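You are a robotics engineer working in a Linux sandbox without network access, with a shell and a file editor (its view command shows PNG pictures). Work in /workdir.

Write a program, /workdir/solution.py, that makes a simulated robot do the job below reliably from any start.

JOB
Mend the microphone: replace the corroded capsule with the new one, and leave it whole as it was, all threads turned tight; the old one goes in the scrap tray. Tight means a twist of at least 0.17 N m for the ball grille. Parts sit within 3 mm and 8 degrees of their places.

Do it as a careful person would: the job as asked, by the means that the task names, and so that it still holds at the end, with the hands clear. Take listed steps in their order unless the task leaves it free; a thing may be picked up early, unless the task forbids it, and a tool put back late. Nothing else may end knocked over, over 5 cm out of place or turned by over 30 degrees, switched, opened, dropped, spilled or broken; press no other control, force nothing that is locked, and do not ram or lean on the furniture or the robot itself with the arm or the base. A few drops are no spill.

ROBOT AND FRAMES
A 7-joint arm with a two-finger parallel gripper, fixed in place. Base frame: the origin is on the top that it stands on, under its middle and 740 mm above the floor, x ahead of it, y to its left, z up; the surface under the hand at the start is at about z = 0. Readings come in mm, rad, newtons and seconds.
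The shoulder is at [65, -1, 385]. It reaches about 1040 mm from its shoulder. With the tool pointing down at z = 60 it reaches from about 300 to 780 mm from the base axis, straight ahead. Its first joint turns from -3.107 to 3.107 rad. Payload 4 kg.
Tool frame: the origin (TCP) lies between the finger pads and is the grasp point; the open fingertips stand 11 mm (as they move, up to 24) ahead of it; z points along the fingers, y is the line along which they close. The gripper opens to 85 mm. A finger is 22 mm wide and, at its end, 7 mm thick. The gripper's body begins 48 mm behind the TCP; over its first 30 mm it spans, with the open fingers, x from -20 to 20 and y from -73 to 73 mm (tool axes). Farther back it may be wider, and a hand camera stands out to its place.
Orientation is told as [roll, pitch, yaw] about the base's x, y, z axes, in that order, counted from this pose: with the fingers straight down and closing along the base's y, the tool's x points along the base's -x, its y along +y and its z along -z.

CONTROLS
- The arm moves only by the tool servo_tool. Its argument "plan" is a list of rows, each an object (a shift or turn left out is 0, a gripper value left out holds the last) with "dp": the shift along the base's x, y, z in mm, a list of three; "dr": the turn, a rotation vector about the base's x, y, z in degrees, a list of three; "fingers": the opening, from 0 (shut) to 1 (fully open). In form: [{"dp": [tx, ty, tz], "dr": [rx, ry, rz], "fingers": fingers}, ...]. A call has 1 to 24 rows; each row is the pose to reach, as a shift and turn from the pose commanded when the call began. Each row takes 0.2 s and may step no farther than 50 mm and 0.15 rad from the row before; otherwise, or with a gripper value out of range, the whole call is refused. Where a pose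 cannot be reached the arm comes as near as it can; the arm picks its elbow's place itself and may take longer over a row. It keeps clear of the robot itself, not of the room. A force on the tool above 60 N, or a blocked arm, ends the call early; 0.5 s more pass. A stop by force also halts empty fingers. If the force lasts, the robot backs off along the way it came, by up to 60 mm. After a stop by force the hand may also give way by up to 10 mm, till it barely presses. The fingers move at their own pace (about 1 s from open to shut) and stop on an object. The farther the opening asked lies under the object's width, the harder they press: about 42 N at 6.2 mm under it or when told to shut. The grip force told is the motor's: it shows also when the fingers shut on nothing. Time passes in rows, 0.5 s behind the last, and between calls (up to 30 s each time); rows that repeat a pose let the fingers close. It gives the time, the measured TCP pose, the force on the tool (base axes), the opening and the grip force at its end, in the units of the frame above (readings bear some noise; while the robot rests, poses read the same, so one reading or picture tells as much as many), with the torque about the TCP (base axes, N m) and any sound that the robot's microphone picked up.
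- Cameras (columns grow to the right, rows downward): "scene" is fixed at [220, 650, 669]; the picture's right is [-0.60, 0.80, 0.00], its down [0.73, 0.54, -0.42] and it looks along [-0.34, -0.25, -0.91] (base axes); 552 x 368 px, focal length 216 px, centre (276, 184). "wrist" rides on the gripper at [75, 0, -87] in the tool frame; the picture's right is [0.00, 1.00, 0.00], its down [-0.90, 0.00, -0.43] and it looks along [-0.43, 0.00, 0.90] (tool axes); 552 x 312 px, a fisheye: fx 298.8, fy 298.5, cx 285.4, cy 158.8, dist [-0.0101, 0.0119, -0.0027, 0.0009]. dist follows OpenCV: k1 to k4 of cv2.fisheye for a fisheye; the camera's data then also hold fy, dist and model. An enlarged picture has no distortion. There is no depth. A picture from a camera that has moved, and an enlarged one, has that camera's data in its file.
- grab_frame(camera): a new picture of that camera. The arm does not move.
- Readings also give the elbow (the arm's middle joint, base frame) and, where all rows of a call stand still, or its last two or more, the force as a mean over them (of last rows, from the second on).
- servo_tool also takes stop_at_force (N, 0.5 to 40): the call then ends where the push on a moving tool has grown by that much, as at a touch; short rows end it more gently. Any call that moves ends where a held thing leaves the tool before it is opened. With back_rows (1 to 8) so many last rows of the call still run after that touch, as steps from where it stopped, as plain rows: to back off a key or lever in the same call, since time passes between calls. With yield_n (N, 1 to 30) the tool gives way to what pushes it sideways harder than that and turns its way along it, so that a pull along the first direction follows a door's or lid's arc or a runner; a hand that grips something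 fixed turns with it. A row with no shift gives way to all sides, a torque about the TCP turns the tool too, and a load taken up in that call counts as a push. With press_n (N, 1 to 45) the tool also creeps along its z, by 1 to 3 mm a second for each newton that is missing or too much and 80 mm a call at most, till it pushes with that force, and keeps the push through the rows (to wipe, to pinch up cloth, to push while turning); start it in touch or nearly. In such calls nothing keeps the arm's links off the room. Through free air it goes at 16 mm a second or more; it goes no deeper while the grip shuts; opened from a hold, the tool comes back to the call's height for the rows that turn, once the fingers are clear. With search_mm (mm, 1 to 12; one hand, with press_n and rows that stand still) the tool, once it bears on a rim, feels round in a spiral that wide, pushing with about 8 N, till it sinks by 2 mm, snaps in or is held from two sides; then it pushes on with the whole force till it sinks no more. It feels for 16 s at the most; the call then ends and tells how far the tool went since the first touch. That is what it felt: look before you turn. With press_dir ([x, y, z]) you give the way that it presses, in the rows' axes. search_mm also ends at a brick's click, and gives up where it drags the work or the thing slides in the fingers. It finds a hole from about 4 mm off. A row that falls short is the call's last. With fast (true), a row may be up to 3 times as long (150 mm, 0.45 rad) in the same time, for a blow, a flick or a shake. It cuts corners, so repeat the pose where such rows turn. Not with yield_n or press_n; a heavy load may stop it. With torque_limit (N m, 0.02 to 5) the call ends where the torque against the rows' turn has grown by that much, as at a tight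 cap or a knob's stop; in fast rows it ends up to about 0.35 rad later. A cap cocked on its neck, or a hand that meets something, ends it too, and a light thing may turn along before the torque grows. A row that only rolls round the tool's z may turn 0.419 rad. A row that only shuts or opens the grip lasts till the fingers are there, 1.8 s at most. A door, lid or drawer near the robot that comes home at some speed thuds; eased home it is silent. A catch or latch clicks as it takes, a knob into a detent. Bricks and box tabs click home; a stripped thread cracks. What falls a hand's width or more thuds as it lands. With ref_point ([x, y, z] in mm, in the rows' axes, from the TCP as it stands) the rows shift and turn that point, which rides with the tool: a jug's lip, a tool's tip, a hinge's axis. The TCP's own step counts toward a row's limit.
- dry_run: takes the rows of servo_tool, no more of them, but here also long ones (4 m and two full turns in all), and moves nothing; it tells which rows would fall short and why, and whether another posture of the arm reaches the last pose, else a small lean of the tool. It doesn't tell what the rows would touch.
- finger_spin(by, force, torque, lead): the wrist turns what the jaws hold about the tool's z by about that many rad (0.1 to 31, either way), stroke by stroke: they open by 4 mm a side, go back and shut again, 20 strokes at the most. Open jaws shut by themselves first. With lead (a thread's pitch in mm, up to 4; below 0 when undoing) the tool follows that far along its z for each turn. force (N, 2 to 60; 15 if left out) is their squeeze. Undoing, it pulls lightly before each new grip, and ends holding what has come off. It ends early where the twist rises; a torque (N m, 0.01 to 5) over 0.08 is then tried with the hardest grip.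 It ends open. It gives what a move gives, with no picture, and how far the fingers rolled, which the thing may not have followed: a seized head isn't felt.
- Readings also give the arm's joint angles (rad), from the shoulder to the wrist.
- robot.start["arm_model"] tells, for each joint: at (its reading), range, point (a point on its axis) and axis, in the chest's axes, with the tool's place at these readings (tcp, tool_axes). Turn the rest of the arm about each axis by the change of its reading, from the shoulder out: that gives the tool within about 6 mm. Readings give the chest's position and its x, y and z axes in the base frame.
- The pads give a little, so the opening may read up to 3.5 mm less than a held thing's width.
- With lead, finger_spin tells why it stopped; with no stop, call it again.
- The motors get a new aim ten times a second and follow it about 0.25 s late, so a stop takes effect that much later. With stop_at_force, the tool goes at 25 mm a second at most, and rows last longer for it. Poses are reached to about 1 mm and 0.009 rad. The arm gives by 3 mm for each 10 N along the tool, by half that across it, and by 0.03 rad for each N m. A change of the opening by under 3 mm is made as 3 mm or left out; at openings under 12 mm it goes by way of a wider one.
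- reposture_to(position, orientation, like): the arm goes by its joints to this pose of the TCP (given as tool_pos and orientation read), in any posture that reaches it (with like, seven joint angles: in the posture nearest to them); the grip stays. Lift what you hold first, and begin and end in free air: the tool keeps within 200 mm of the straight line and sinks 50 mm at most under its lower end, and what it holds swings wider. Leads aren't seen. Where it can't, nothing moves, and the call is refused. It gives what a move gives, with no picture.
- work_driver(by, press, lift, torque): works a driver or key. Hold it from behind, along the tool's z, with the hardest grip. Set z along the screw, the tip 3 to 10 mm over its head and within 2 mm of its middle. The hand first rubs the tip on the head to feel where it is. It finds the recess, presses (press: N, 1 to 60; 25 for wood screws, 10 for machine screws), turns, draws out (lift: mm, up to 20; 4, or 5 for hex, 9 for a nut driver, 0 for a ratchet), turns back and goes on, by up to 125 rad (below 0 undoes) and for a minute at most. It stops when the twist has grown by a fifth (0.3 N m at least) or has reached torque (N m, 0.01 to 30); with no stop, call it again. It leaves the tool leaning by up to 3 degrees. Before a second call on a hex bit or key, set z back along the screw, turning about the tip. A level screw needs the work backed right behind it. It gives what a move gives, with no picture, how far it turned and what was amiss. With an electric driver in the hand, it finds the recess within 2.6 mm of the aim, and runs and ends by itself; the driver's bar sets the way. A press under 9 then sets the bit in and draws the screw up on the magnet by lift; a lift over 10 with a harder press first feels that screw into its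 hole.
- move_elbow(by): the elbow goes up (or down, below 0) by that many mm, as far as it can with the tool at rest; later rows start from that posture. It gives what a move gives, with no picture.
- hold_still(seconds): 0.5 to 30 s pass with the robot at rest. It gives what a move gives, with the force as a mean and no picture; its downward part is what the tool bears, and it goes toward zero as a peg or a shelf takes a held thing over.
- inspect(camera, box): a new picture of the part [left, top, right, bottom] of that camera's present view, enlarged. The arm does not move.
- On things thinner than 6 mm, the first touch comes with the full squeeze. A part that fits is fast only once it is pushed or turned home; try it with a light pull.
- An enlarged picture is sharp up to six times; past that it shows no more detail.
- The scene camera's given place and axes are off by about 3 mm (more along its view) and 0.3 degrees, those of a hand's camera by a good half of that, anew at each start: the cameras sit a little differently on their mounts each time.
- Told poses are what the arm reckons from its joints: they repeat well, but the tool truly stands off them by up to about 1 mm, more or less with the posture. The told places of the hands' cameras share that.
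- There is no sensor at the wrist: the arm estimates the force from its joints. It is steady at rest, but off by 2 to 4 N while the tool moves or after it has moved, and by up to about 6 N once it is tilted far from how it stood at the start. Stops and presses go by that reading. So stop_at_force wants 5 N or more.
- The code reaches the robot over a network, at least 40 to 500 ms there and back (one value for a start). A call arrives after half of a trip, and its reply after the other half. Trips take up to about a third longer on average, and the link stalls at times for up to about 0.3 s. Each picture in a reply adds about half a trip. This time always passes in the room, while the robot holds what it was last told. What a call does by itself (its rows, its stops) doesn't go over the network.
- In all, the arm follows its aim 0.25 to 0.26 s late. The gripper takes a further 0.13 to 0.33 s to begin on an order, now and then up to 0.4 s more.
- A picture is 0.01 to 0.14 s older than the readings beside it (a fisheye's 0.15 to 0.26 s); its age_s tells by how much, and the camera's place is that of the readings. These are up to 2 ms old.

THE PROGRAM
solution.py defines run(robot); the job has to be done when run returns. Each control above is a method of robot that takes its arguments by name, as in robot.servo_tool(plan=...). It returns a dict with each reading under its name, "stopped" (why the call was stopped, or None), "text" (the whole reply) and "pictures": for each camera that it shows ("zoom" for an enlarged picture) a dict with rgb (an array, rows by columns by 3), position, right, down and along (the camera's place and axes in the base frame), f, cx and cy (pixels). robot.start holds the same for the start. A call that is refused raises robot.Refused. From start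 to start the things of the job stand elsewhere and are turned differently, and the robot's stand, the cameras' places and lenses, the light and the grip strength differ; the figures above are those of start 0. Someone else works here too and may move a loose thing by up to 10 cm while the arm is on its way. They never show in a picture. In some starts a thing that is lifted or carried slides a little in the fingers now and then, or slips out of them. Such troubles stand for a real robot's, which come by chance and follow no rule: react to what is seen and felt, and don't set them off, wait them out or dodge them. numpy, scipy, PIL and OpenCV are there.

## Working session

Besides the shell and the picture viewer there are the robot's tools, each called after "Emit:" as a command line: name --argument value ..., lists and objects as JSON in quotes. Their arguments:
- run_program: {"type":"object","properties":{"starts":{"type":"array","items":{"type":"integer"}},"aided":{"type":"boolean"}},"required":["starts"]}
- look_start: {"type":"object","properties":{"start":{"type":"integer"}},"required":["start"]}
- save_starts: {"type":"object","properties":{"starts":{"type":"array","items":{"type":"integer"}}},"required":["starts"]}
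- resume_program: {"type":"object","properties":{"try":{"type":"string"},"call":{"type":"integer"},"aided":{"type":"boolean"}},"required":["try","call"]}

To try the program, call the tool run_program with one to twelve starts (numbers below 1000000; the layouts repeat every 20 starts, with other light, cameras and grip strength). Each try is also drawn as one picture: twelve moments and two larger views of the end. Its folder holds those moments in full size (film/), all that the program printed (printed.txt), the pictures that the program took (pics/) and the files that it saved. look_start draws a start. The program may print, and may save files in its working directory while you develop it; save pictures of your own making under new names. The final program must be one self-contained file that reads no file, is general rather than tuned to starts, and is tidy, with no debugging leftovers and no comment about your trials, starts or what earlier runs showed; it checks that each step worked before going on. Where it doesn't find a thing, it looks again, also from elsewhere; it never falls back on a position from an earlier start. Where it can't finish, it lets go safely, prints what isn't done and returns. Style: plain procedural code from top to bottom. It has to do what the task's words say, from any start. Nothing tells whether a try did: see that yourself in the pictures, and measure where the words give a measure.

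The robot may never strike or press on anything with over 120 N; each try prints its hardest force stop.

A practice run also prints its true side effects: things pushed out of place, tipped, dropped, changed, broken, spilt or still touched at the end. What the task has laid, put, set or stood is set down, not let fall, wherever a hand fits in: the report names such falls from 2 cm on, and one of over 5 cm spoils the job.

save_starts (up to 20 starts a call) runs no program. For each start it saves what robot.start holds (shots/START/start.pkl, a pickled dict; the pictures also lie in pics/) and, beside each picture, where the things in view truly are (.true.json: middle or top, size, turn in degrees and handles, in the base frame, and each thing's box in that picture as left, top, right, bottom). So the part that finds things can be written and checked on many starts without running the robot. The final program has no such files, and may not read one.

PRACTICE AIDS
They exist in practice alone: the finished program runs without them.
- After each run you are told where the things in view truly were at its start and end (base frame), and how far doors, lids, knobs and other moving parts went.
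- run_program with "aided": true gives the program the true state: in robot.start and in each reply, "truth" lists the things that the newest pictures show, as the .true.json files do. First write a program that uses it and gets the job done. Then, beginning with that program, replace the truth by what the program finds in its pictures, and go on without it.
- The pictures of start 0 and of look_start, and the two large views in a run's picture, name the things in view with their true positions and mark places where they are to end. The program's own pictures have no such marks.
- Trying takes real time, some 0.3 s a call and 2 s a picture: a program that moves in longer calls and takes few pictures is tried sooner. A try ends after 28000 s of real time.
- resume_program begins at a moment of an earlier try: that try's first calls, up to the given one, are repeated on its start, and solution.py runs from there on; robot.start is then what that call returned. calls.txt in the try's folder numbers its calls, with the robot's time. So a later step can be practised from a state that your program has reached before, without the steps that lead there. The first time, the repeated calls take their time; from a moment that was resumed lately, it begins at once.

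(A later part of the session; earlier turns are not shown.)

```bash
cd /workdir && sed -n 420,900p solution.py
```

```text
def is_orange(tint):
    return (tint[..., 0] > 0.38) & (tint[..., 0] < 0.95) & (tint[..., 1] < -0.13)


def is_red(tint, least):
    return (tint[..., 0] > least) & (tint[..., 1] > -0.1)


def spot_holders(picture):
    """Places of orange plates that lie on the mat; those drawn on the leaflet lie on paper."""
    tint, inside, places = top_view(picture, SHOULDER, 950.0, 10.0)
    mat = likeness(tint, "mat") > 0.5
    found = []
    for cells, middle, long, short in blobs(inside & is_orange(tint), places):
        away = ndimage.distance_transform_edt(~cells) * CELL
        on_mat = np.mean(mat[(away > 8) & (away < 25) & inside])
        if 50 < long < 190 and 30 < short < 130 and on_mat > 0.4 and reach_of(middle) > 250:
            found.append((on_mat - abs(long - 115) / 300 - abs(short - 65) / 300, middle))
    return found


def spot_tray(picture, around):
    """The scrap tray's middle and outline, if the picture shows it whole."""
    tint, inside, places = top_view(picture, around, MAP_REACH, 16.0)
    for cells, middle, long, short in blobs(inside & is_red(tint, 0.5), places):
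        if abs(long - 110) < 16 and abs(short - 85) < 16 and cells.sum() * CELL ** 2 > 0.6 * long * short:
            box = cv2.boxPoints(cv2.minAreaRect(places[cells][:, :2].astype(np.float32)))
            return SimpleNamespace(middle=middle, box=box)
    return None


# ---------------------------------------------------------------- the arm

def note(job, reading):
    job.reading, job.tcp = reading, np.array(reading["tool_pos"], float)
    job.axes = Rotation.from_euler("xyz", reading["orientation"]).as_matrix() @ TOOL_DOWN
    job.heard += str(reading.get("heard", ""))
    return reading


def act(job, control, **arguments):
    return note(job, getattr(job.robot, control)(**arguments))


def attitude(heading, lean=0.0):
    return Rotation.from_euler("yz", [-lean, heading - 180.0], degrees=True).as_matrix() @ TOOL_DOWN


def split(axes):
    """An attitude as a heading and the rotation vector that then leans it."""
    turn = np.cross(-UP, axes[:, 2])
    turn *= np.radians(tilt_of(-axes[:, 2])) / (np.linalg.norm(turn) + 1e-12)
    return heading_of(Rotation.from_rotvec(-turn).apply(axes[:, 0])), turn


def angle_between(axes, other):
    return np.degrees(Rotation.from_matrix(axes @ other.T).magnitude())


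def bearing(p):
    return heading_of(p - SHOULDER)


def reach_of(p):
    return float(np.linalg.norm(flat(p - SHOULDER)))


def stretch(p, axes):
    return float(np.linalg.norm(p - axes[:, 2] * LINKS[2] - SHOULDER))


def tip_length(opening):
    return 24.3 - 13.3 * (opening / 85.0) ** 2.4


def elbow_circle(p, axes):
    """The middle of the circle on which the elbow can swing, and its radii upward and aside."""
    wrist, extent = p - axes[:, 2] * LINKS[2], stretch(p, axes)
    along, aside = (wrist - SHOULDER) / extent, level(bearing(wrist) + 90)
    foot = (LINKS[0] ** 2 - LINKS[1] ** 2 + extent ** 2) / (2 * extent)
    radius = np.sqrt(max(LINKS[0] ** 2 - foot ** 2, 1.0))
    return SHOULDER + along * foot, np.cross(along, aside) * radius, aside * radius


def swivel_of(job):
    """How far the elbow is swung aside from its highest place."""
    middle, upward, aside = elbow_circle(job.tcp, job.axes)
    spoke = np.array(job.reading["elbow"]) - middle
    return heading_of([spoke @ upward, spoke @ aside])


def shelf_room(job, p, axes, swivels=(0.0,)):
    """The room that the arm has to spare before the wall and its shelf, at the worst of these swivels."""
    if job.wall is None:
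        return np.inf
    (middle, upward, aside), angles = elbow_circle(p, axes), np.radians(swivels)[:, None]
    elbows, wrist = middle + upward * np.cos(angles) + aside * np.sin(angles), p - axes[:, 2] * LINKS[2]
    links = [(SHOULDER, elbows), (elbows, wrist), (wrist, p - axes[:, 2] * 100)]
    points = np.concatenate([np.linspace(*ends, 9).reshape(-1, 3) for ends in links])
    out, slope = (points - job.wall.point) @ job.wall.normal, (SHELF_HEIGHT - BRACE_HEIGHT) / SHELF_DEPTH
    under = (BRACE_HEIGHT + slope * out - points[:, 2]) / np.hypot(1, slope)
    return float(np.minimum(out, np.maximum(out - SHELF_DEPTH, under)).min()) - ARM_RADIUS


def off_shelf(job, p, axes):
    """The place itself, or the nearest one straight out from the wall that keeps the arm off the shelf."""
    for _ in range(80):
        if shelf_room(job, p, axes) > 12:
            break
        p = p + 5 * job.wall.normal
    return p


def way(job, start, end, axes, step):
    """Poses along a line that bends round the shelf, turning from the present attitude the way
    round that the wrist allows."""
    (h0, lean0), (h1, lean1) = split(job.axes), split(axes)
    joint = np.degrees(job.reading["joint angles"][6])
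    wound = joint + wrap(h0 - bearing(start) - joint)
    turn = wrap(h1 - h0)
    if abs(turn) > 10:
        turn = wrap(h1 - bearing(end)) - wound + wrap(bearing(end) - bearing(start))
    angle = np.radians(abs(turn)) + np.linalg.norm(lean1 - lean0)
    count = int(np.ceil(max(np.linalg.norm(end - start) / step, angle / 0.14, 1)))
    poses, last = [], start
    for t in np.arange(1, count + 1) / count:
        turned = Rotation.from_rotvec(lean0 + (lean1 - lean0) * t).as_matrix() @ attitude(h0 + turn * t)
        p = off_shelf(job, start + (end - start) * t, turned)
        poses += [(q, turned) for q in np.linspace(last, p, int(np.linalg.norm(p - last) / 40) + 2)[1:]]
        last = p
    return poses


def rows(origin, axes, poses):
    """The poses as a plan's rows. A turn that grows past half a circle keeps its sense."""
    plan, last = [], np.zeros(3)
    for p, a in poses:
        turn = Rotation.from_matrix(a @ axes.T).as_rotvec(degrees=True)
        last = min(turn, turn - 360 * unit(turn + 1e-9), key=lambda t: np.linalg.norm(t - last))
        plan.append({"dp": (p - origin).tolist(), "dr": last.tolist()})
    return plan


def safe_rows(job, poses):
    """How many of the poses one call may take before the elbow, which drifts aside as the hand
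    goes and turns, could meet the shelf or be kept by it from going up again."""
    swivel, drift = swivel_of(job), 0.0
    for count, (p, axes) in enumerate(poses[:24]):
        drift = max(drift, 0.6 * angle_between(job.axes, axes) + 0.07 * np.linalg.norm(p - job.tcp))
        arc = np.linspace(np.clip(swivel - drift, -90, 0), np.clip(swivel + drift, 0, 90), 11)
        if shelf_room(job, p, axes, arc) < 0:
            return count
    return len(poses[:24])


def follow(job, poses, **options):
    """Runs through the poses, keeping the elbow off the shelf, and returns why it stopped, if it did."""
    origin, poses = (job.tcp, job.axes), poses + poses[-1:]
    while poses:
        arc = np.linspace(0, swivel_of(job), 7)
        if abs(arc[-1]) > 4 and safe_rows(job, poses) < len(poses[:3]) and shelf_room(job, *origin, arc) > -5:
            act(job, "move_elbow", by=300)
        room_now, room_next = (shelf_room(job, *pose, [swivel_of(job)]) for pose in (origin, poses[0]))
        if room_next < min(-5, room_now):
            return "the arm comes too near the shelf"
        count = max(safe_rows(job, poses), 1)
        if act(job, "servo_tool", plan=rows(*origin, poses[:count]), **options)["stopped"]:
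            return job.reading["stopped"]
        origin, poses = poses[count - 1], poses[count:]
    return ""


def move(job, target, axes=None, step=35.0):
    """Goes through free air, as near to the target as the shelf allows, and makes sure of
    arriving with whatever is held."""
    axes = job.axes if axes is None else axes
    target = off_shelf(job, target, axes)
    for _ in range(8 if job.held else 3):
        stopped = follow(job, way(job, job.tcp, target, axes, step))
        if job.held and stopped:
            check_held(job)
        if stopped and "left the tool" not in stopped:
            break
        if not stopped and np.linalg.norm(job.tcp - target) < 2.5 and angle_between(job.axes, axes) < 1.7:
            return
    job.shunned.append((target, axes))
    if "too near the shelf" in stopped:
        nudge(job, 30 * job.wall.normal)
    raise Setback("the arm did not get there" + (stopped and ": " + stopped))


def line_up(job, target, axes):
    """Moves, then takes out what the joints' friction leaves of the error."""
    move(job, target, axes, 15.0)
    for _ in range(3):
        error = flat(target - job.tcp)
        if np.linalg.norm(error) < 0.35:
            break
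        nudge(job, 0.7 * error)


def nudge(job, shift, turn=(0.0, 0.0, 0.0)):
    """Shifts the aim, whatever the tool bears on."""
    return act(job, "servo_tool", plan=[{"dp": list(map(float, shift)), "dr": list(map(float, turn))}] * 2)


def feel(job, target, force, enough=3.0):
    """Goes toward the target till a touch and returns the way left. The force reading wanders,
    so an early stop counts only when it comes again."""
    axes, touches = job.axes, 0
    for _ in range(5):
        stopped = follow(job, way(job, job.tcp, target, axes, 4.5), stop_at_force=force)
        left = float(np.linalg.norm(job.tcp - target))
        if job.held and "left the tool" in stopped:
            check_held(job)
        else:
            touches += 1
        if not stopped or left < enough or touches == 2:
            break
    return left


def fingers(job, opening):
    for _ in range(3):
        if not act(job, "servo_tool", plan=[{"fingers": float(np.clip(opening / 85.0, 0, 1))}])["stopped"]:
            break
    return job.reading["gripper_width"]


def let_go(job):
    fingers(job, job.reading["gripper_width"] + 16)
    job.held = None


def raise_elbow(job):
    """The elbow drifts aside as the wrist turns; one posture keeps the arm's own error the same."""
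    if abs(job.reading["joint angles"][2]) > 0.3:
        act(job, "move_elbow", by=300)


def lookout(place):
    """The point above a place, or near it, where the hand is clear of everything and free to turn."""
    return flat(SHOULDER) + level(bearing(place)) * np.clip(reach_of(place), 400, 650) + UP * SURVEY_HEIGHT


def posture(job, swing, angles):
    """Joint angles with the elbow in line and the wrist's last joint as it is."""
    wound = np.clip(job.reading["joint angles"][6], -2.3, 2.3)
    return np.array([np.radians(swing), angles[0], 0.0, angles[1], 0.0, angles[2], wound])


def reposture(job, joints):
    """Moves by the joints to these angles."""
    upper_arm = Rotation.from_euler("ZY", joints[:2])
    forearm = upper_arm * Rotation.from_euler("ZY", [-joints[2], joints[3]])
    hand = forearm * Rotation.from_euler("ZYZ", [-joints[4], joints[5], np.pi - joints[6]])
    target = SHOULDER + sum(length * link.apply(UP) for length, link in zip(LINKS, (upper_arm, forearm, hand)))
    act(job, "reposture_to", position=target.tolist(), like=joints.tolist(),
        orientation=Rotation.from_matrix(hand.as_matrix() @ TOOL_DOWN).as_euler("xyz").tolist())


def straighten(job, place):
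    """Brings the raised, empty hand to the lookout over a place, with the elbow up. A shoulder
    that is bent over backward swings there before it rights itself, away from the shelf. Where
    the robot's own mast is in the way, the arm stands up well beside it and swings over it."""
    swing, joints = min(bearing(place), MAST_BEARING - 42), np.array(job.reading["joint angles"])
    try:
        if joints[1] < -0.1:
            joints[0] += np.radians(swing - bearing(job.tcp))
            reposture(job, joints)
        reposture(job, posture(job, swing, WORKING))
    except job.robot.Refused:
        if np.degrees(job.reading["joint angles"][0]) > MAST_BEARING:
            reposture(job, posture(job, MAST_BEARING + 36, STANDING))
        reposture(job, posture(job, swing, STANDING))
        reposture(job, posture(job, swing, WORKING))
    move(job, lookout(place), attitude(split(job.axes)[0]))


def rise(job):
    """Takes the hand up out of everything's way."""
    high = 230.0 if stretch(flat(job.tcp) + UP * 230, job.axes) < WRIST_REACH else 130.0
    if job.tcp[2] < high:
        move(job, flat(job.tcp) + UP * high, step=25.0)
    if reach_of(job.tcp) > 650:
        move(job, flat(lookout(job.tcp)) + UP * max(job.tcp[2], 230.0))
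    move(job, lookout(job.tcp), attitude(split(job.axes)[0]))


# ---------------------------------------------------------------- the hand camera

def camera_axes(picture):
    return np.array([picture[key] for key in ("right", "down", "along")], float).T


def with_camera(picture, position, axes):
    return dict(picture, position=position, right=axes[:, 0], down=axes[:, 1], along=axes[:, 2])


def placed(job, picture):
    """Prepares a hand camera picture, with the camera's place corrected by the calibration.
    The arm settles after a move, so the hand's pose is brought up to date from the picture."""
    job.axes = Rotation.from_matrix(camera_axes(picture) @ camera_axes(job.lens).T).as_matrix()
    job.tcp = picture["position"] - job.axes @ job.lens["position"]
    mount = Rotation.from_rotvec(job.camera_error[3:]).as_matrix() @ camera_axes(job.lens)
    return prepare(with_camera(picture, picture["position"] + job.axes @ job.camera_error[:3], job.axes @ mount))


def snapshot(job):
    return placed(job, job.robot.grab_frame(camera="wrist")["pictures"]["wrist"])


def close_up(job, point, radius):
    """An enlarged picture of what lies within the radius of a point."""
    lens, inward = job.lens, job.axes.T @ (point - job.tcp)
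    half = radius * lens["f"] / np.linalg.norm(inward - lens["position"])
    size = np.array(lens["rgb"].shape[1::-1])
    pixel = np.clip(project(lens, inward), 20, size - 20)
    box = [int(v) for v in (*np.maximum(pixel - half, 0), *np.minimum(pixel + half, size))]
    return placed(job, job.robot.inspect(camera="wrist", box=box)["pictures"]["zoom"])


def see_seated(job, name, reach=4.0, picture=None, height_slack=0.05):
    """The part as it sits on the microphone, or None."""
    middle = job.mic + UP * SEATS[name]
    picture = picture or close_up(job, middle, corners(name).max() + reach + 8)
    return recognise(name, picture, [(level_grid(middle, reach, 2.0), UP)], (3, 3, height_slack, 0.05, 0.05, 0.05))


def see_on_top(job, name):
    """The part on the microphone, be it seated, cocked or merely lying on it, or None."""
    seat, under = job.mic + UP * SEATS[name], [part for part in job.stack if part != name][-1]
    picture = close_up(job, seat + UP * 8, corners(name).max() + 22)
    seen = recognise(name, picture, [(level_grid(seat + UP * over, 4.0, 2.0), UP) for over in (0, 3)],
                     (3, 3, 4, 2, 2, 0.05))
    if seen and seen.share > 0.8:
        return seen
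    uncovered = see_seated(job, under, picture=picture)
    if uncovered and uncovered.share > 0.88:
        return None
    guesses = [(level_grid(seat + UP * over, 9.0, 3.0), axis) for over in (0, 7, 14, 21)
               for axis in [UP] + [axis_at(h, tilt) for h in range(0, 360, 45) for tilt in (13, 28)]]
    guesses += [(level_grid(job.mic + UP * (seated_top(under) + rest_height(name, axis)), 12.0, 3.0), axis)
                for axis in resting_axes(name, 30)]
    return recognise(name, picture, guesses, (4, 4, 4, 8, 8, 10))


def see_resting(job, name, near, reach=18.0):
    """The part as it rests near a place, whichever way up, or as it leans on something there, or None."""
    if near[2] > SEATS["socket"]:
        return see_on_top(job, name)
    picture, fits = close_up(job, near, corners(name).max() + reach + 6), []
    for axes in (resting_axes(name, 15), [axis_at(h, tilt) for h in range(0, 360, 20) for tilt in (68, 112)]):
        guesses = [(level_grid(flat(near) + UP * rest_height(name, axis), reach, 3.0), axis) for axis in axes]
        fit = recognise(name, picture, guesses, (5, 5, 4, 6, 6, 10))
        beside_post = fit and np.linalg.norm(flat(fit.middle) - job.mic) > 22
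        if beside_post and (name == "grille" or stands_out(name, picture, fit)):
            fits.append(fit)
        if name == "grille" or any(fit.share > 0.72 for fit in fits):
            break
    if not fits:
        return None
    seen = max(fits, key=lambda fit: fit.share)
    steady = min(GRIPS[name].rests, key=lambda tilt: abs(tilt - tilt_of(seen.axis)))
    axis = axis_at(heading_of(seen.axis), steady)
    drop = rest_height(name, axis) - seen.middle[2]
    if abs(steady - tilt_of(seen.axis)) < 8 and drop > -3.5:
        ray = seen.middle - picture["position"]
        fit = fit_edges(name, picture, seen.middle + ray * drop / ray[2], axis, np.eye(3), (3, 3, 0.05, 0.05, 0.05, 5))
        seen = fit if fit.found else seen
    return seen if seen.middle[2] > rest_height(name, seen.axis) - 3.5 else None


def held_pose(job):
    return job.tcp + job.axes @ job.held.middle, job.axes @ job.held.axis


def see_held(job):
    """The held part's middle and axis in the tool's axes, or None. It has most likely stayed or
    slid along the fingers, so turned poses are tried only where that fits badly."""
    name = job.held.name
    picture = close_up(job, held_pose(job)[0], corners(name).max() + 16)
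    if name == "filter":
        picture["right"] = picture["right"] * min(1.0, job.reading["gripper_width"] / job.held.width)
    middle, axis = held_pose(job)
    shifts = grid_around(np.zeros(3), level(0) / 2, UP, 12.0, 0.8)
    middles, unlikely = middle + shifts @ job.axes.T, np.abs(shifts) @ [0.012, 0.0, 0.002]
    best, best_merit = None, 0.0
    for turn in (0, -5, 5, -10, 10, -16, 16, -24, 24, -33, 33):
        turned = Rotation.from_rotvec(job.axes[:, 1] * np.radians(turn)).apply(axis)
        score = edge_match(name, picture, middles, turned) + 0.5 * colour_match(name, picture, middles, turned)
        fit = fit_edges(name, picture, middles[np.argmax(score - unlikely)], turned, job.axes,
                        (2, 1, 3, 0.05, 4 if turn else 0.05, 0.05))
        merit = fit.share - (0.08 + abs(turn) / 300 if turn else 0) * (2 if name == "grille" else 1)
        if fit.found and merit > best_merit:
            best, best_merit = fit, merit
        if best_merit > 0.84:
            break
    return best and (job.axes.T @ (best.middle - job.tcp), job.axes.T @ best.axis)


def check_held(job):
    """Follows a part that has slid in the fingers; gives up one that has slipped out. A rigid part
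    also shows in the opening. What counts is the change since the first sighting, which takes
    the camera's own error out."""
    held = job.held
    apart = job.reading["gripper_width"] > held.width - 11
    seen = see_held(job) if apart else None
    if seen is None and apart and held.name != "filter":
        return
    if seen is None:
        job.held, job.lost = None, held.name
        raise Setback(f"the {held.name} is no longer in the fingers")
    middle, axis = seen
    if held.bias is None:
        held.bias = (middle - held.middle) * (np.linalg.norm(middle - held.middle) < 2.5)
    slide, ray = middle - held.bias - held.middle, unit(middle - job.lens["position"])
    depth = slide[0] / ray[0]
    along_fingers = slide[2] - depth * ray[2]
    if abs(depth) > 2.2 or axis @ held.axis < np.cos(np.radians(3)):
        held.middle, held.axis = held.middle + slide * [1, 0, 1], axis
    elif abs(along_fingers) > 0.6:
        held.middle = held.middle + UP * along_fingers


# ---------------------------------------------------------------- the table

def cell_of(job, points):
    cells = np.rint((points[..., :2] - job.cells[0, 0, :2]) / CELL).astype(int)
    return tuple(np.moveaxis(np.clip(cells, 0, len(job.cells) - 1), -1, 0))


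def distances(job, point):
    return np.linalg.norm(job.cells - flat(point), axis=-1)


def map_table(job, pictures):
    """Notes which cells show bare mat or the holder's plate from any side, and where the tray stands."""
    if job.pictures:
        job.once_clear = job.once_clear | job.bare | job.vacated | tray_cells(job)
    job.pictures, job.vacated, bare, plate = pictures, False, False, False
    for picture in pictures:
        tint, inside, job.cells = top_view(picture, job.mic, MAP_REACH, 0.0)
        bare = bare | ndimage.binary_opening(inside & (likeness(tint, "mat") > 0.6), iterations=2)
        tint, inside, _ = top_view(picture, job.mic, MAP_REACH, 8.0)
        plate = plate | (inside & is_orange(tint))
    job.bare = ~ndimage.binary_opening(~bare)
    job.plate = ndimage.binary_closing(plate | job.bare) & ~job.bare & (distances(job, job.mic) < 80)
    job.tray = next(filter(None, (spot_tray(picture, job.mic) for picture in pictures)), None)


def find_wall(job):
    """The bench's front edge is the mat's longest straight border nearby; the wall stands across from it."""
    sides = np.array([level(heading) for heading in range(360)])
    extents = job.cells[job.bare & (distances(job, job.mic) < MAP_REACH)][::5] @ sides.T
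    borders = np.percentile(extents, 99.8, axis=0)
    front = np.sum(extents > borders - 12, axis=0).argmax()
    job.wall = SimpleNamespace(point=sides[front] * (borders[front] - BENCH_DEPTH), normal=sides[front])


def hidden_by(job, name):
    """The cells that a resting part hides from the nearest of the survey's eyes."""
    middle = job.places[name].middle
    eye = min((picture["position"] for picture in job.pictures), key=lambda p: np.linalg.norm(p - middle))
    return np.linalg.norm(np.cross(middle - eye, unit(job.cells - eye)), axis=-1) < size_of(name) + 9


def tray_cells(job):
    cells = np.zeros(job.bare.shape, np.uint8)
    if job.tray:
        cv2.fillConvexPoly(cells, np.stack(cell_of(job, job.tray.box)[::-1], 1).astype(np.int32), 1)
    return cells > 0


def relief(job, without=None):
    """How high things may stand over each cell, a margin included; 0 over bare mat."""
    from_mic, tray = distances(job, job.mic), tray_cells(job)
    taken = ndimage.binary_opening(~job.bare & ~job.plate)
    heights = taken * np.minimum(12 + 2.2 * CELL * ndimage.distance_transform_edt(taken), 275.0)
```

View /tmp/v.png

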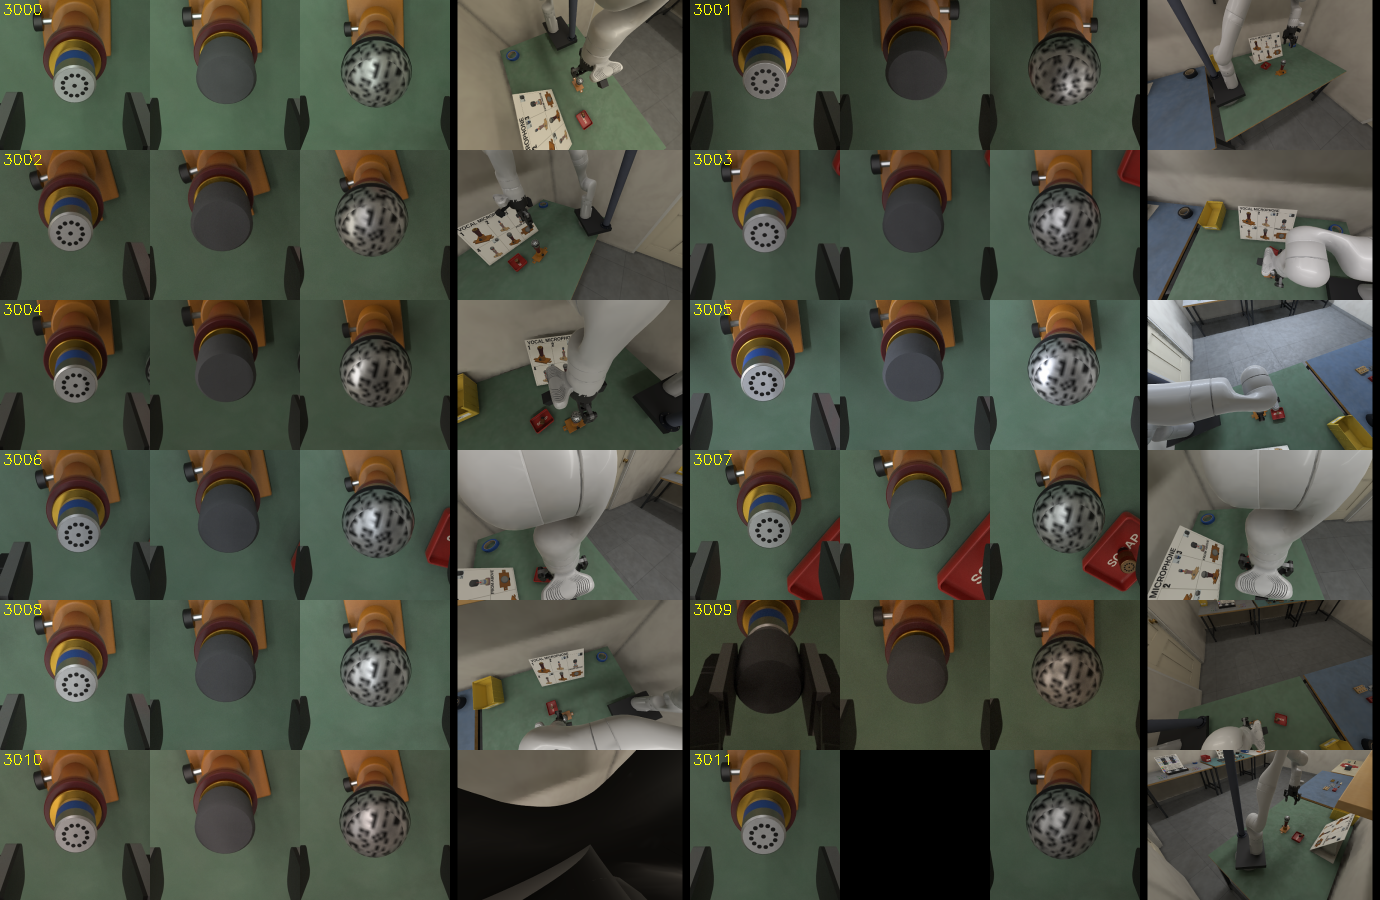

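```bash
cd /workdir && sed -n 900,1380p solution.py
```

```text
    heights = taken * np.minimum(12 + 2.2 * CELL * ndimage.distance_transform_edt(taken), 275.0)
    heights *= ~(job.vacated | (hidden_by(job, without) if without in job.places else np.False_))
    heights[job.plate] = 9
    heights[(taken & (from_mic < 48) & ~job.once_clear) | (from_mic < 24)] = 45
    for name in job.stack:
        heights[from_mic < corners(name)[:, 0].max()] = seated_top(name)
    heights[ndimage.binary_dilation(tray, iterations=3) & (heights > 24) & (from_mic > 48)] = 24
    heights[tray] = 24
    heights[ndimage.binary_erosion(tray, iterations=2)] = 4
    for name, place in job.places.items():
        if name != without:
            heights[distances(job, place.middle) < size_of(name)] = place.middle[2] + rest_height(name, -place.axis)
    return ndimage.maximum_filter(heights, size=5)


def hull(opening, held=None):
    """Points all over the hand and the wrist, and over what is held, in the tool's axes."""
    half, knuckle = opening / 2, 58 + 0.18 * opening
    boxes = [((-11, 11), (half, half + 8), (-15, tip_length(opening))),
             ((-13, 13), (half, half + 17), (-20, 3)),
             ((-15, 15), (half, 40 + 0.38 * opening), (-48, -20)),
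             ((-20, 20), (0, knuckle), (-90, -48)),
             ((-78, 40), (0, 22), (-105, -58)),
             ((-40, 40), (0, 40), (-150, -72)),
             ((40, 98), (0, 18), (-112, -84)),
             ((40, 92), (0, 48), (-178, -142)),
             ((-48, 48), (0, 48), (-360, -150))]
    points = []
    for box in boxes:
        ticks = [np.linspace(low, high, int((high - low) / 11) + 2) for low, high in box]
        points.append(np.stack(np.meshgrid(*ticks), -1).reshape(-1, 3))
    points += [p * [1, -1, 1] for p in points]
    if held:
        angles = np.linspace(0, 2 * np.pi, 16, endpoint=False)
        body = np.concatenate([ring(r, h, angles) for r, h in corners(held.name)])
        points.append(held.middle + body @ axes_around(held.axis))
    return np.concatenate(points)


def headroom(job, heights, points, p, axes):
    """How far each point of the hand in this pose stays above the things under it."""
    world = p + points @ axes.T
    under = heights[cell_of(job, world)]
    return np.where(under > 0, world[:, 2] - under, 99.0)


def crossing(job, target, axes):
    """The poses of the lowest level way to above the target that keeps well over everything."""
    heights, points = relief(job), hull(job.reading["gripper_width"], job.held)
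    clearance = 60.0 if np.linalg.norm(flat(target - job.tcp)) > 40 else 10.0
    top = max(job.tcp[2], target[2])
    while True:
        poses = way(job, flat(job.tcp) + UP * top, flat(target) + UP * top, axes, 10.0)
        lowest = min(top + (points @ a[2]).min() for _, a in poses)
        if top >= SURVEY_HEIGHT or (lowest > clearance
                                    and all(headroom(job, heights, points, p, a).min() > 15 for p, a in poses)):
            return poses
        top += 10.0


def in_reach(job, target, axes):
    """Whether the arm can travel to the target."""
    poses = crossing(job, target + UP * 40, axes)
    top = poses[0][0][2]
    poses = [(flat(job.tcp) + UP * top, job.axes), *poses[::-(len(poses) // 10 + 1)][::-1], (target, axes)]
    return "every row is in reach" in job.robot.dry_run(plan=rows(job.tcp, job.axes, poses))["text"]


def travel(job, target, axes):
    """Goes up as far as the things on the way ask, across, and down to the target."""
    top = crossing(job, target, axes)[0][0][2]
    if top > job.tcp[2] + 1:
        move(job, flat(job.tcp) + UP * top, step=25.0)
    move(job, flat(target) + UP * top, axes)
    if top > target[2] + 1:
        move(job, target, axes, 25.0)


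def look_round(job, place):
    """Pictures of the table, taken from above a place toward four sides."""
    if job.tcp[2] < SURVEY_HEIGHT - 40:
        rise(job)
    side = 1 if job.reading["joint angles"][6] > 0 else -1
    for turn in (135, 45, -45, -135):
        move(job, lookout(place), attitude(bearing(place) + side * turn))
        yield snapshot(job)


def look_further(job, place):
    """Like look_round, for a place that the arm may not get over: it looks from as near as it comes."""
    try:
        move(job, lookout(place), attitude(bearing(place)))
    except Setback:
        place = job.tcp
    return list(look_round(job, place))


def survey(job, further=()):
    pictures = list(look_round(job, job.mic))
    map_table(job, pictures + [picture for place in further for picture in look_further(job, place)])


def candidates(job, name, least=0.5):
    """Poses at which the last survey's pictures look like the part, the best first. It is looked
    for where its main colour shows, and above all where something has come since an earlier survey.
    Leads followed before rank lower, as do the holder and the tray for the old capsule, whose colour they share."""
    edge_near = ndimage.distance_transform_edt(~job.bare) * CELL
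    likely = (edge_near > 4) & (edge_near < 50) & (distances(job, job.mic) > 28)
    for other, place in job.places.items():
        if other != name:
            likely &= distances(job, place.middle) > size_of(other)
    likely[1::2], likely[:, 1::2] = False, False
    spots, size, tray = job.cells[likely], corners(name)[:, 0].max(), tray_cells(job)
    tinted, seen_by = 0.0, 0.0
    for picture in job.pictures:
        tint, inside = sample(picture["tint"], project(picture, spots + UP * 1.3 * size))
        tinted, seen_by = tinted + inside * likeness(tint, MAIN_COLOURS[name]), seen_by + inside
    newly_taken = job.once_clear & ~ndimage.binary_dilation(tray, iterations=4)
    spots = spots[(tinted > 0.2 * seen_by) | newly_taken[likely]]
    tiles, found = np.floor(spots[:, :2] / 60).astype(int), []
    changed, doubt = newly_taken | ndimage.binary_erosion(tray, iterations=4), np.zeros(tray.shape)
    if name == "old capsule":
        changed, doubt = newly_taken & ~job.plate, 0.25 * job.plate + 0.1 * tray
    for lead in job.leads:
        doubt += 0.12 * (distances(job, lead) < 25)
    for tile in np.unique(tiles, axis=0):
        near = spots[np.all(tiles == tile, axis=1)]
        views = sorted(job.pictures, key=lambda p: -colour_match(name, p, near + UP * size, UP).max())[:2]
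        if colour_match(name, views[0], near + UP * size, UP).max() < 0.3:
            continue
        cells = cell_of(job, near)
        for axis in resting_axes(name, 60 if name == "grille" else 30):
            middles = near + UP * (rest_height(name, axis) + 4.0 * tray[cells][:, None])
            score = np.mean([colour_match(name, picture, middles, axis) for picture in views], axis=0)
            score += 0.25 * changed[cells]
            rank = np.where(score > least, score - doubt[cells], -np.inf)
            found.append((rank.max(), SimpleNamespace(middle=middles[rank.argmax()], axis=axis)))
    best = []
    for rank, place in sorted(found, key=lambda entry: -entry[0]):
        if np.isfinite(rank) and all(np.linalg.norm(flat(place.middle - other.middle)) > 25 for other in best):
            best.append(place)
    return best


def search(job, name):
    """Yields where the part may be: from a new look at the table, from a wider look, and then
    wherever there is a faint likeness."""
    wider, tried = [job.mic + 240 * level(bearing(job.mic) + turn) for turn in (90, 180, 270, 0)], []
    for further, least in (((), 0.5), (wider, 0.5), ((), 0.3)):
        survey(job, further)
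        fresh = [place for place in candidates(job, name, least)
                 if all(np.linalg.norm(flat(place.middle - other.middle)) > 20 for other in tried)]
        tried += fresh[:5]
        yield from fresh[:5]


def whereabouts(job, name):
    """Where the part is thought to rest; if that is not known, it is looked for."""
    if job.reading["clock"] > TIME_LIMIT:
        raise Unfinished("the job is taking too long")
    if name not in job.places:
        place = next(job.searches.setdefault(name, search(job, name)), None)
        if place is None:
            job.lost = name
            raise Setback(f"the {name} is nowhere to be seen within reach")
        job.places[name] = place
        job.leads.append(place.middle)
    return job.places[name]


# ---------------------------------------------------------------- picking up and setting down

def grip_point(name, place, axes, margin):
    """The TCP's place for gripping the part, with the fingertips this far over what it rests on."""
    grip = GRIPS[name]
    point = place.middle + place.axis * grip.point * (abs(place.axis @ axes[:, 1]) < 0.7)
    lowest = place.middle[2] - rest_height(name, place.axis) + margin
    ahead = tip_length(grip.width) + (lowest + 11 * abs(axes[2, 0]) - point[2]) / -axes[2, 2]
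    return point - axes[:, 2] * np.clip(ahead, grip.ahead, tip_length(grip.width) - 2)


def width_across(name, axis):
    """The part's width between the fingers, with its axis given in the tool's axes."""
    sideways = np.array([np.hypot(axis[0], axis[2]), 0.0, axis[1]])
    return rest_height(name, sideways) + rest_height(name, -sideways)


def weigh(job, heights, points, p, heading, lean, leeway=0.0):
    """The option of holding the hand so, with a cost: infinite where it would not reach, would
    come lower than the relief by more than the leeway, or would bring the arm near the shelf."""
    axes, wound = attitude(heading, lean), abs(wrap(heading - bearing(p)))
    option, extent = SimpleNamespace(p=p, heading=heading, lean=lean, axes=axes, cost=np.inf), stretch(p, axes)
    if wound > (150 if abs(lean) < 10 else 100) or not (290 if leeway else 370) < extent < WRIST_REACH:
        return option
    room = headroom(job, heights, points, p, axes)
    if room.min() < -leeway:
        return option
    spare = min(shelf_room(job, p + UP * over, axes) for over in (0, 70))
    if spare > 20:
        failures = sum(np.linalg.norm(flat(p - q)) < 30 and angle_between(axes, a) < 25 for q, a in job.shunned)
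        option.cost = (max(0, 30 - room.min()) / 10 + np.sqrt(np.sum(room < 0)) * 2 + max(0, 90 - spare) / 20
                       + max(0, abs(extent - 570) - 90) / 40 + max(0, 370 - extent) / 10 + wound / 100 + 2 * failures)
    return option


def cheapest(job, options):
    """The best of the options that the arm can get to, or None."""
    tried = []
    for option in sorted((o for o in options if np.isfinite(o.cost)), key=lambda o: o.cost):
        if len(tried) < 12 and all(np.linalg.norm(option.p - t.p) > 45 or angle_between(option.axes, t.axes) > 20
                                   for t in tried):
            if in_reach(job, option.p, option.axes):
                return option
            tried.append(option)
    return None


def turning_attitudes(axis):
    """The headings and leans from which a part that is not upright can be turned toward upright."""
    half = min(tilt_of(axis), 90.0) / 2
    return [(heading_of(axis), half), (heading_of(axis) + 180, -half)]


def spans_tray_wall(job, option):
    """Whether the fingers would shut on a wall of the scrap tray as well."""
    across = np.linspace(-1, 1, 9)[:, None] * option.axes[:, 1] * (option.opening / 2 + 4)
    return len({over_tray(job, point, 0.0) for point in option.p + option.axes[:, 2] * 18 + across}) > 1


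def choose_grip(job, name, place, aim):
    """The way to take a resting part, or None. The aim is 'straight' (from right above), 'turn'
    (so that it can be set down more upright) or 'any', for which the fingers may close on it
    askew and feel their way down beside low things."""
    leans = {"straight": [0], "turn": [45, -45], "any": [0, 20, -20, 40, -40]}[aim]
    standing = not 8 < tilt_of(place.axis) < 172
    first = bearing(place.middle) if standing else heading_of(place.axis)
    attitudes = [(first + turn, lean) for turn in range(0, 360, 15) for lean in leans]
    if aim == "turn" and not standing:
        attitudes = turning_attitudes(place.axis)
    fits = [(18, 2.5)]
    if aim == "any":
        fits = [(spare, margin) for spare in (18, 10) for margin in (2.5, 0.35 * GRIPS[name].width)]
    heights, options = relief(job, without=name), []
    for heading, lean in attitudes:
        axes = attitude(heading, lean)
        width, askew = width_across(name, axes.T @ place.axis), abs(place.axis @ axes[:, 1])
        for spare, margin in fits if name == "grille" or not 0.52 < askew < 0.96 else ():
            option = weigh(job, heights, hull(width + spare), grip_point(name, place, axes, margin),
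                           heading, lean, 22.0 * (aim == "any"))
            option.cost += abs(lean) / 20 + (lean > 0) + 3 * (askew > 0.2) + (18 - spare + margin) / 3
            option.opening, option.margin = width + spare, margin
            if not spans_tray_wall(job, option):
                options.append(option)
    return cheapest(job, options)


def give_up_grip(job, name, reason):
    job.shunned.append((job.tcp, job.axes))
    let_go(job)
    job.lost = name
    raise Setback(reason)


def close_on(job, name, place):
    """Shuts the fingers on the part and notes how it sits in them: they square up all but the
    round grille. The foam filter is only pinched."""
    axis = job.axes.T @ place.axis
    if name != "grille" or abs(axis[1]) < 0.2:
        axis = unit(axis * ([0, 1, 0] if abs(axis[1]) > 0.7 else [1, 0, 1]))
    width, middle = width_across(name, axis), job.axes.T @ (place.middle - job.tcp) * [1, 0, 1]
    excess = fingers(job, width - max(GRIPS[name].squeeze, 3.0 * (name in job.stack))) - width
    if not -11 < excess < (1.5 if width < 30 else 4):
        give_up_grip(job, name, f"the fingers missed the {name}")
    job.held = SimpleNamespace(name=name, middle=middle, axis=axis, width=width, bias=None)


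def make_room(job, name):
    """Moves away a loose part that lies close beside this one; returns whether there was one."""
    for other, place in job.places.items():
        gap = np.linalg.norm(flat(place.middle - job.places[name].middle)) - size_of(name) - size_of(other)
        movable = other != name and not (other == "old capsule" and job.scrapped)
        if movable and gap < 15 and choose_grip(job, other, place, "any"):
            pick_up(job, other, upright=False, crowded=True)
            set_down(job)
            return True
    return False


def pick_up(job, name, upright, crowded=False):
    """Finds the part and takes it. With upright, the grip is one from right above if it stands
    on its foot and else one that can turn it; returns whether it is the former. With crowded,
    no room is made for it."""
    for _ in range(24):
        place = whereabouts(job, name)
        stands = tilt_of(place.axis) < 8
        wanted = choose_grip(job, name, place, "straight" if stands else "turn") if upright else None
        grip = wanted or choose_grip(job, name, place, "any")
        if not crowded and (grip is None or grip.cost > 14) and make_room(job, name):
            continue
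        seen = None
        if grip:
            fingers(job, grip.opening)
            travel(job, grip.p + UP * (24 + grip.opening / 2), grip.axes)
            seen = see_resting(job, name, place.middle)
        if seen is None:
            job.shunned += [(grip.p, grip.axes)] if grip else []
            del job.places[name]
            continue
        job.places[name] = seen
        job.searches.pop(name, None)
        if np.linalg.norm(seen.middle - place.middle) > 6 or seen.axis @ place.axis < np.cos(np.radians(7)):
            continue
        turn = wrap(heading_of(seen.axis) - heading_of(place.axis)) if 30 < tilt_of(seen.axis) < 150 else 0.0
        axes = attitude(grip.heading + turn, grip.lean)
        target = grip_point(name, seen, axes, grip.margin)
        line_up(job, target + UP * (10 + grip.opening / 2), axes)
        if feel(job, target, 7.0) > 3:
            job.shunned.append((target, axes))
            move(job, job.tcp + UP * 40)
            continue
        close_on(job, name, seen)
        job.vacated |= hidden_by(job, name)
        del job.places[name]
        check_held(job)
        if feel(job, job.tcp + UP * 25, 14.0) > 15:
            give_up_grip(job, name, f"what was taken for the {name} is not loose")
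        job.leads = []
        return bool(wanted) and stands
    raise Setback(f"the {name} could not be taken")


def resting_lean(job):
    """The lean that brings the held part to the most upright way of resting within easy reach."""
    axis = job.held.axis
    if abs(axis[1]) > 0.19:
        return 0.0
    in_hand = np.degrees(np.arctan2(axis[0], -axis[2]))
    leans = [wrap(side * tilt - in_hand) for tilt in GRIPS[job.held.name].rests for side in (1, -1)]
    return next((lean for lean in leans if abs(lean) < 53), min(leans, key=abs))


def touchdown(job, spot, axes):
    """The TCP's place at which the held part rests on this spot."""
    return spot + UP * rest_height(job.held.name, axes @ job.held.axis) - axes @ job.held.middle


def turning_cost(job, heights, points, spot, axis):
    """What it will cost to take the held part up again for turning, if it is laid down so or a little off."""
    name = job.held.name
    place = SimpleNamespace(middle=spot + UP * rest_height(name, axis), axis=axis)
    return min(max(weigh(job, heights, points, grip_point(name, place, attitude(heading + off, lean), 2.5) - UP * 6,
                         heading + off, lean).cost for off in (-7, 7)) + (lean > 0)
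               for heading, lean in turning_attitudes(axis))


def choose_spot(job):
    """The way to set the held part on a roomy bare spot near the microphone. The round grille
    is rather kept from the bench's front edge."""
    heights, lean = relief(job), resting_lean(job)
    room = ndimage.distance_transform_edt(heights == 0) * CELL
    spots, room = job.cells[::6, ::6].reshape(-1, 3), room[::6, ::6].ravel()
    reach = np.linalg.norm(spots - flat(SHOULDER), axis=1)
    costs = (np.linalg.norm(spots - job.mic, axis=1) + 0.3 * np.linalg.norm(spots - flat(job.tcp), axis=1)
             + 4 * np.maximum(0, 85 - room) + 2.5 * np.maximum(0, abs(reach - 560) - 50)) / 25
    if job.held.name == "grille":
        costs += np.maximum(0, (spots - job.mic) @ job.wall.normal) / 40
    costs[(room < 45) | (reach < 400) | (reach > 690)] = np.inf
    points, options, least = hull(job.reading["gripper_width"] + 18, job.held), [], np.inf
    for index in np.argsort(costs)[:min(400, np.isfinite(costs).sum())]:
        if costs[index] > least + 1.5:
            break
        spot = spots[index]
        for heading in bearing(spot) + np.arange(-135, 136, 15):
            option = weigh(job, heights, points, touchdown(job, spot, attitude(heading, lean)), heading, lean)
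            option.cost, option.spot = option.cost + costs[index], spot
            axis = option.axes @ job.held.axis
            if np.isfinite(option.cost) and 30 < tilt_of(axis) < 150:
                option.cost += min(turning_cost(job, heights, points, spot, axis), 25.0)
            options.append(option)
            least = min(least, option.cost)
    best = cheapest(job, options)
    if best is None:
        raise Setback(f"no room is seen on the table for the {job.held.name}")
    return best


def is_bare(job, spot):
    """Whether the hand camera shows mat at the spot, beside the held part and the fingers."""
    picture = snapshot(job)
    points = level_grid(spot, 36.0, 4.0)
    rays = unit(points - picture["position"]) @ job.axes
    tint, inside = sample(picture["tint"], project(picture, points))
    shown = inside & (rays[:, 0] / rays[:, 2] > -0.42)
    return np.sum(shown & (likeness(tint, "mat") < 0.2)) < 12


def put_down(job, spot, axes, early=10.0):
    """Lowers the held part onto the spot and lets go there, unless it touches too early."""
    name = job.held.name
    move(job, touchdown(job, spot, axes) + UP * 10, axes)
    if feel(job, touchdown(job, spot, axes) - UP * (1.0 if name == "filter" else 3.0), 5.0, 6.0) > early:
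        job.shunned.append((job.tcp, axes))
        move(job, job.tcp + UP * 40)
        return False
    middle, axis = held_pose(job)
    axis = UP if tilt_of(axis) < 15 else axis
    job.places[name] = SimpleNamespace(middle=flat(middle) + UP * (spot[2] + rest_height(name, axis)), axis=axis)
    let_go(job)
    move(job, job.tcp + UP * 45, step=15.0)
    return True


def set_down(job):
    """Sets the held part on a free spot of the table, as upright as this grip allows. Each way
    that was tried counts against choosing it again, so the same regrasp does not go on for ever.
    An early touch that comes again on bare mat means that the part hangs lower than was thought."""
    for early in (10.0, 16.0, 16.0, 22.0):
        option = choose_spot(job)
        job.shunned.append((option.p, option.axes))
        travel(job, option.p + UP * 70, option.axes)
        if is_bare(job, option.spot):
            move(job, option.p + UP * 18, option.axes, 20.0)
            check_held(job)
            if put_down(job, option.spot, attitude(option.heading, resting_lean(job)), early):
                return
        survey(job)
    raise Setback(f"the {job.held.name} could not be set down")


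def pick_upright(job, name):
    """Ends holding the part from right above, after standing it on its foot if need be."""
    for _ in range(6):
        if pick_up(job, name, upright=True):
            return
        set_down(job)
    raise Setback(f"the {name} could not be stood upright")


# ---------------------------------------------------------------- the scrap tray

def over_tray(job, point, margin=8.0):
    return bool(job.tray) and cv2.pointPolygonTest(job.tray.box, tuple(map(float, point[:2])), True) > margin


def go_over_tray(job):
    """Finds the tray and takes the hand over it, leaning where the tray is far; returns that attitude."""
    for further in (None, (), (), [job.mic + 240 * level(bearing(job.mic) + turn) for turn in (90, 270, 0)], ()):
        if job.tray is None and further is not None:
            survey(job, further)
        if job.tray is None:
            continue
        middle, heights = job.tray.middle, relief(job, without="old capsule")
        points = hull(GRIPS["old capsule"].width + 16, job.held)
        options, steady = [], resting_lean(job) if job.held else 0.0
        for heading in bearing(middle) + np.arange(-135, 136, 15):
            for lean in (steady, 0, -15, -30, -45, 15, 30):
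                axes = attitude(heading, lean)
                p = touchdown(job, middle + UP * 5, axes) if job.held else middle + UP * 45
                options.append(weigh(job, heights, points, p, heading, lean))
                options[-1].cost += abs(lean - steady) / 20
        option = cheapest(job, options)
        if option is None:
            raise Setback("the hand cannot get into the scrap tray")
        travel(job, option.p - option.axes[:, 2] * 150, option.axes)
        job.tray = spot_tray(snapshot(job), middle)
        if job.tray and np.linalg.norm(job.tray.middle - middle) < 12:
            return option.axes
        job.tray = None
    raise Setback("the scrap tray is nowhere to be seen")


def put_in_tray(job):
    """Sets the held part down on the scrap tray's floor."""
    axes = go_over_tray(job)
    floor = job.tray.middle + UP * 4
    move(job, touchdown(job, floor, axes) + UP * 32, axes, 25.0)
    check_held(job)
    if not put_down(job, floor, axes):
        raise Setback("something is in the way in the scrap tray")
```

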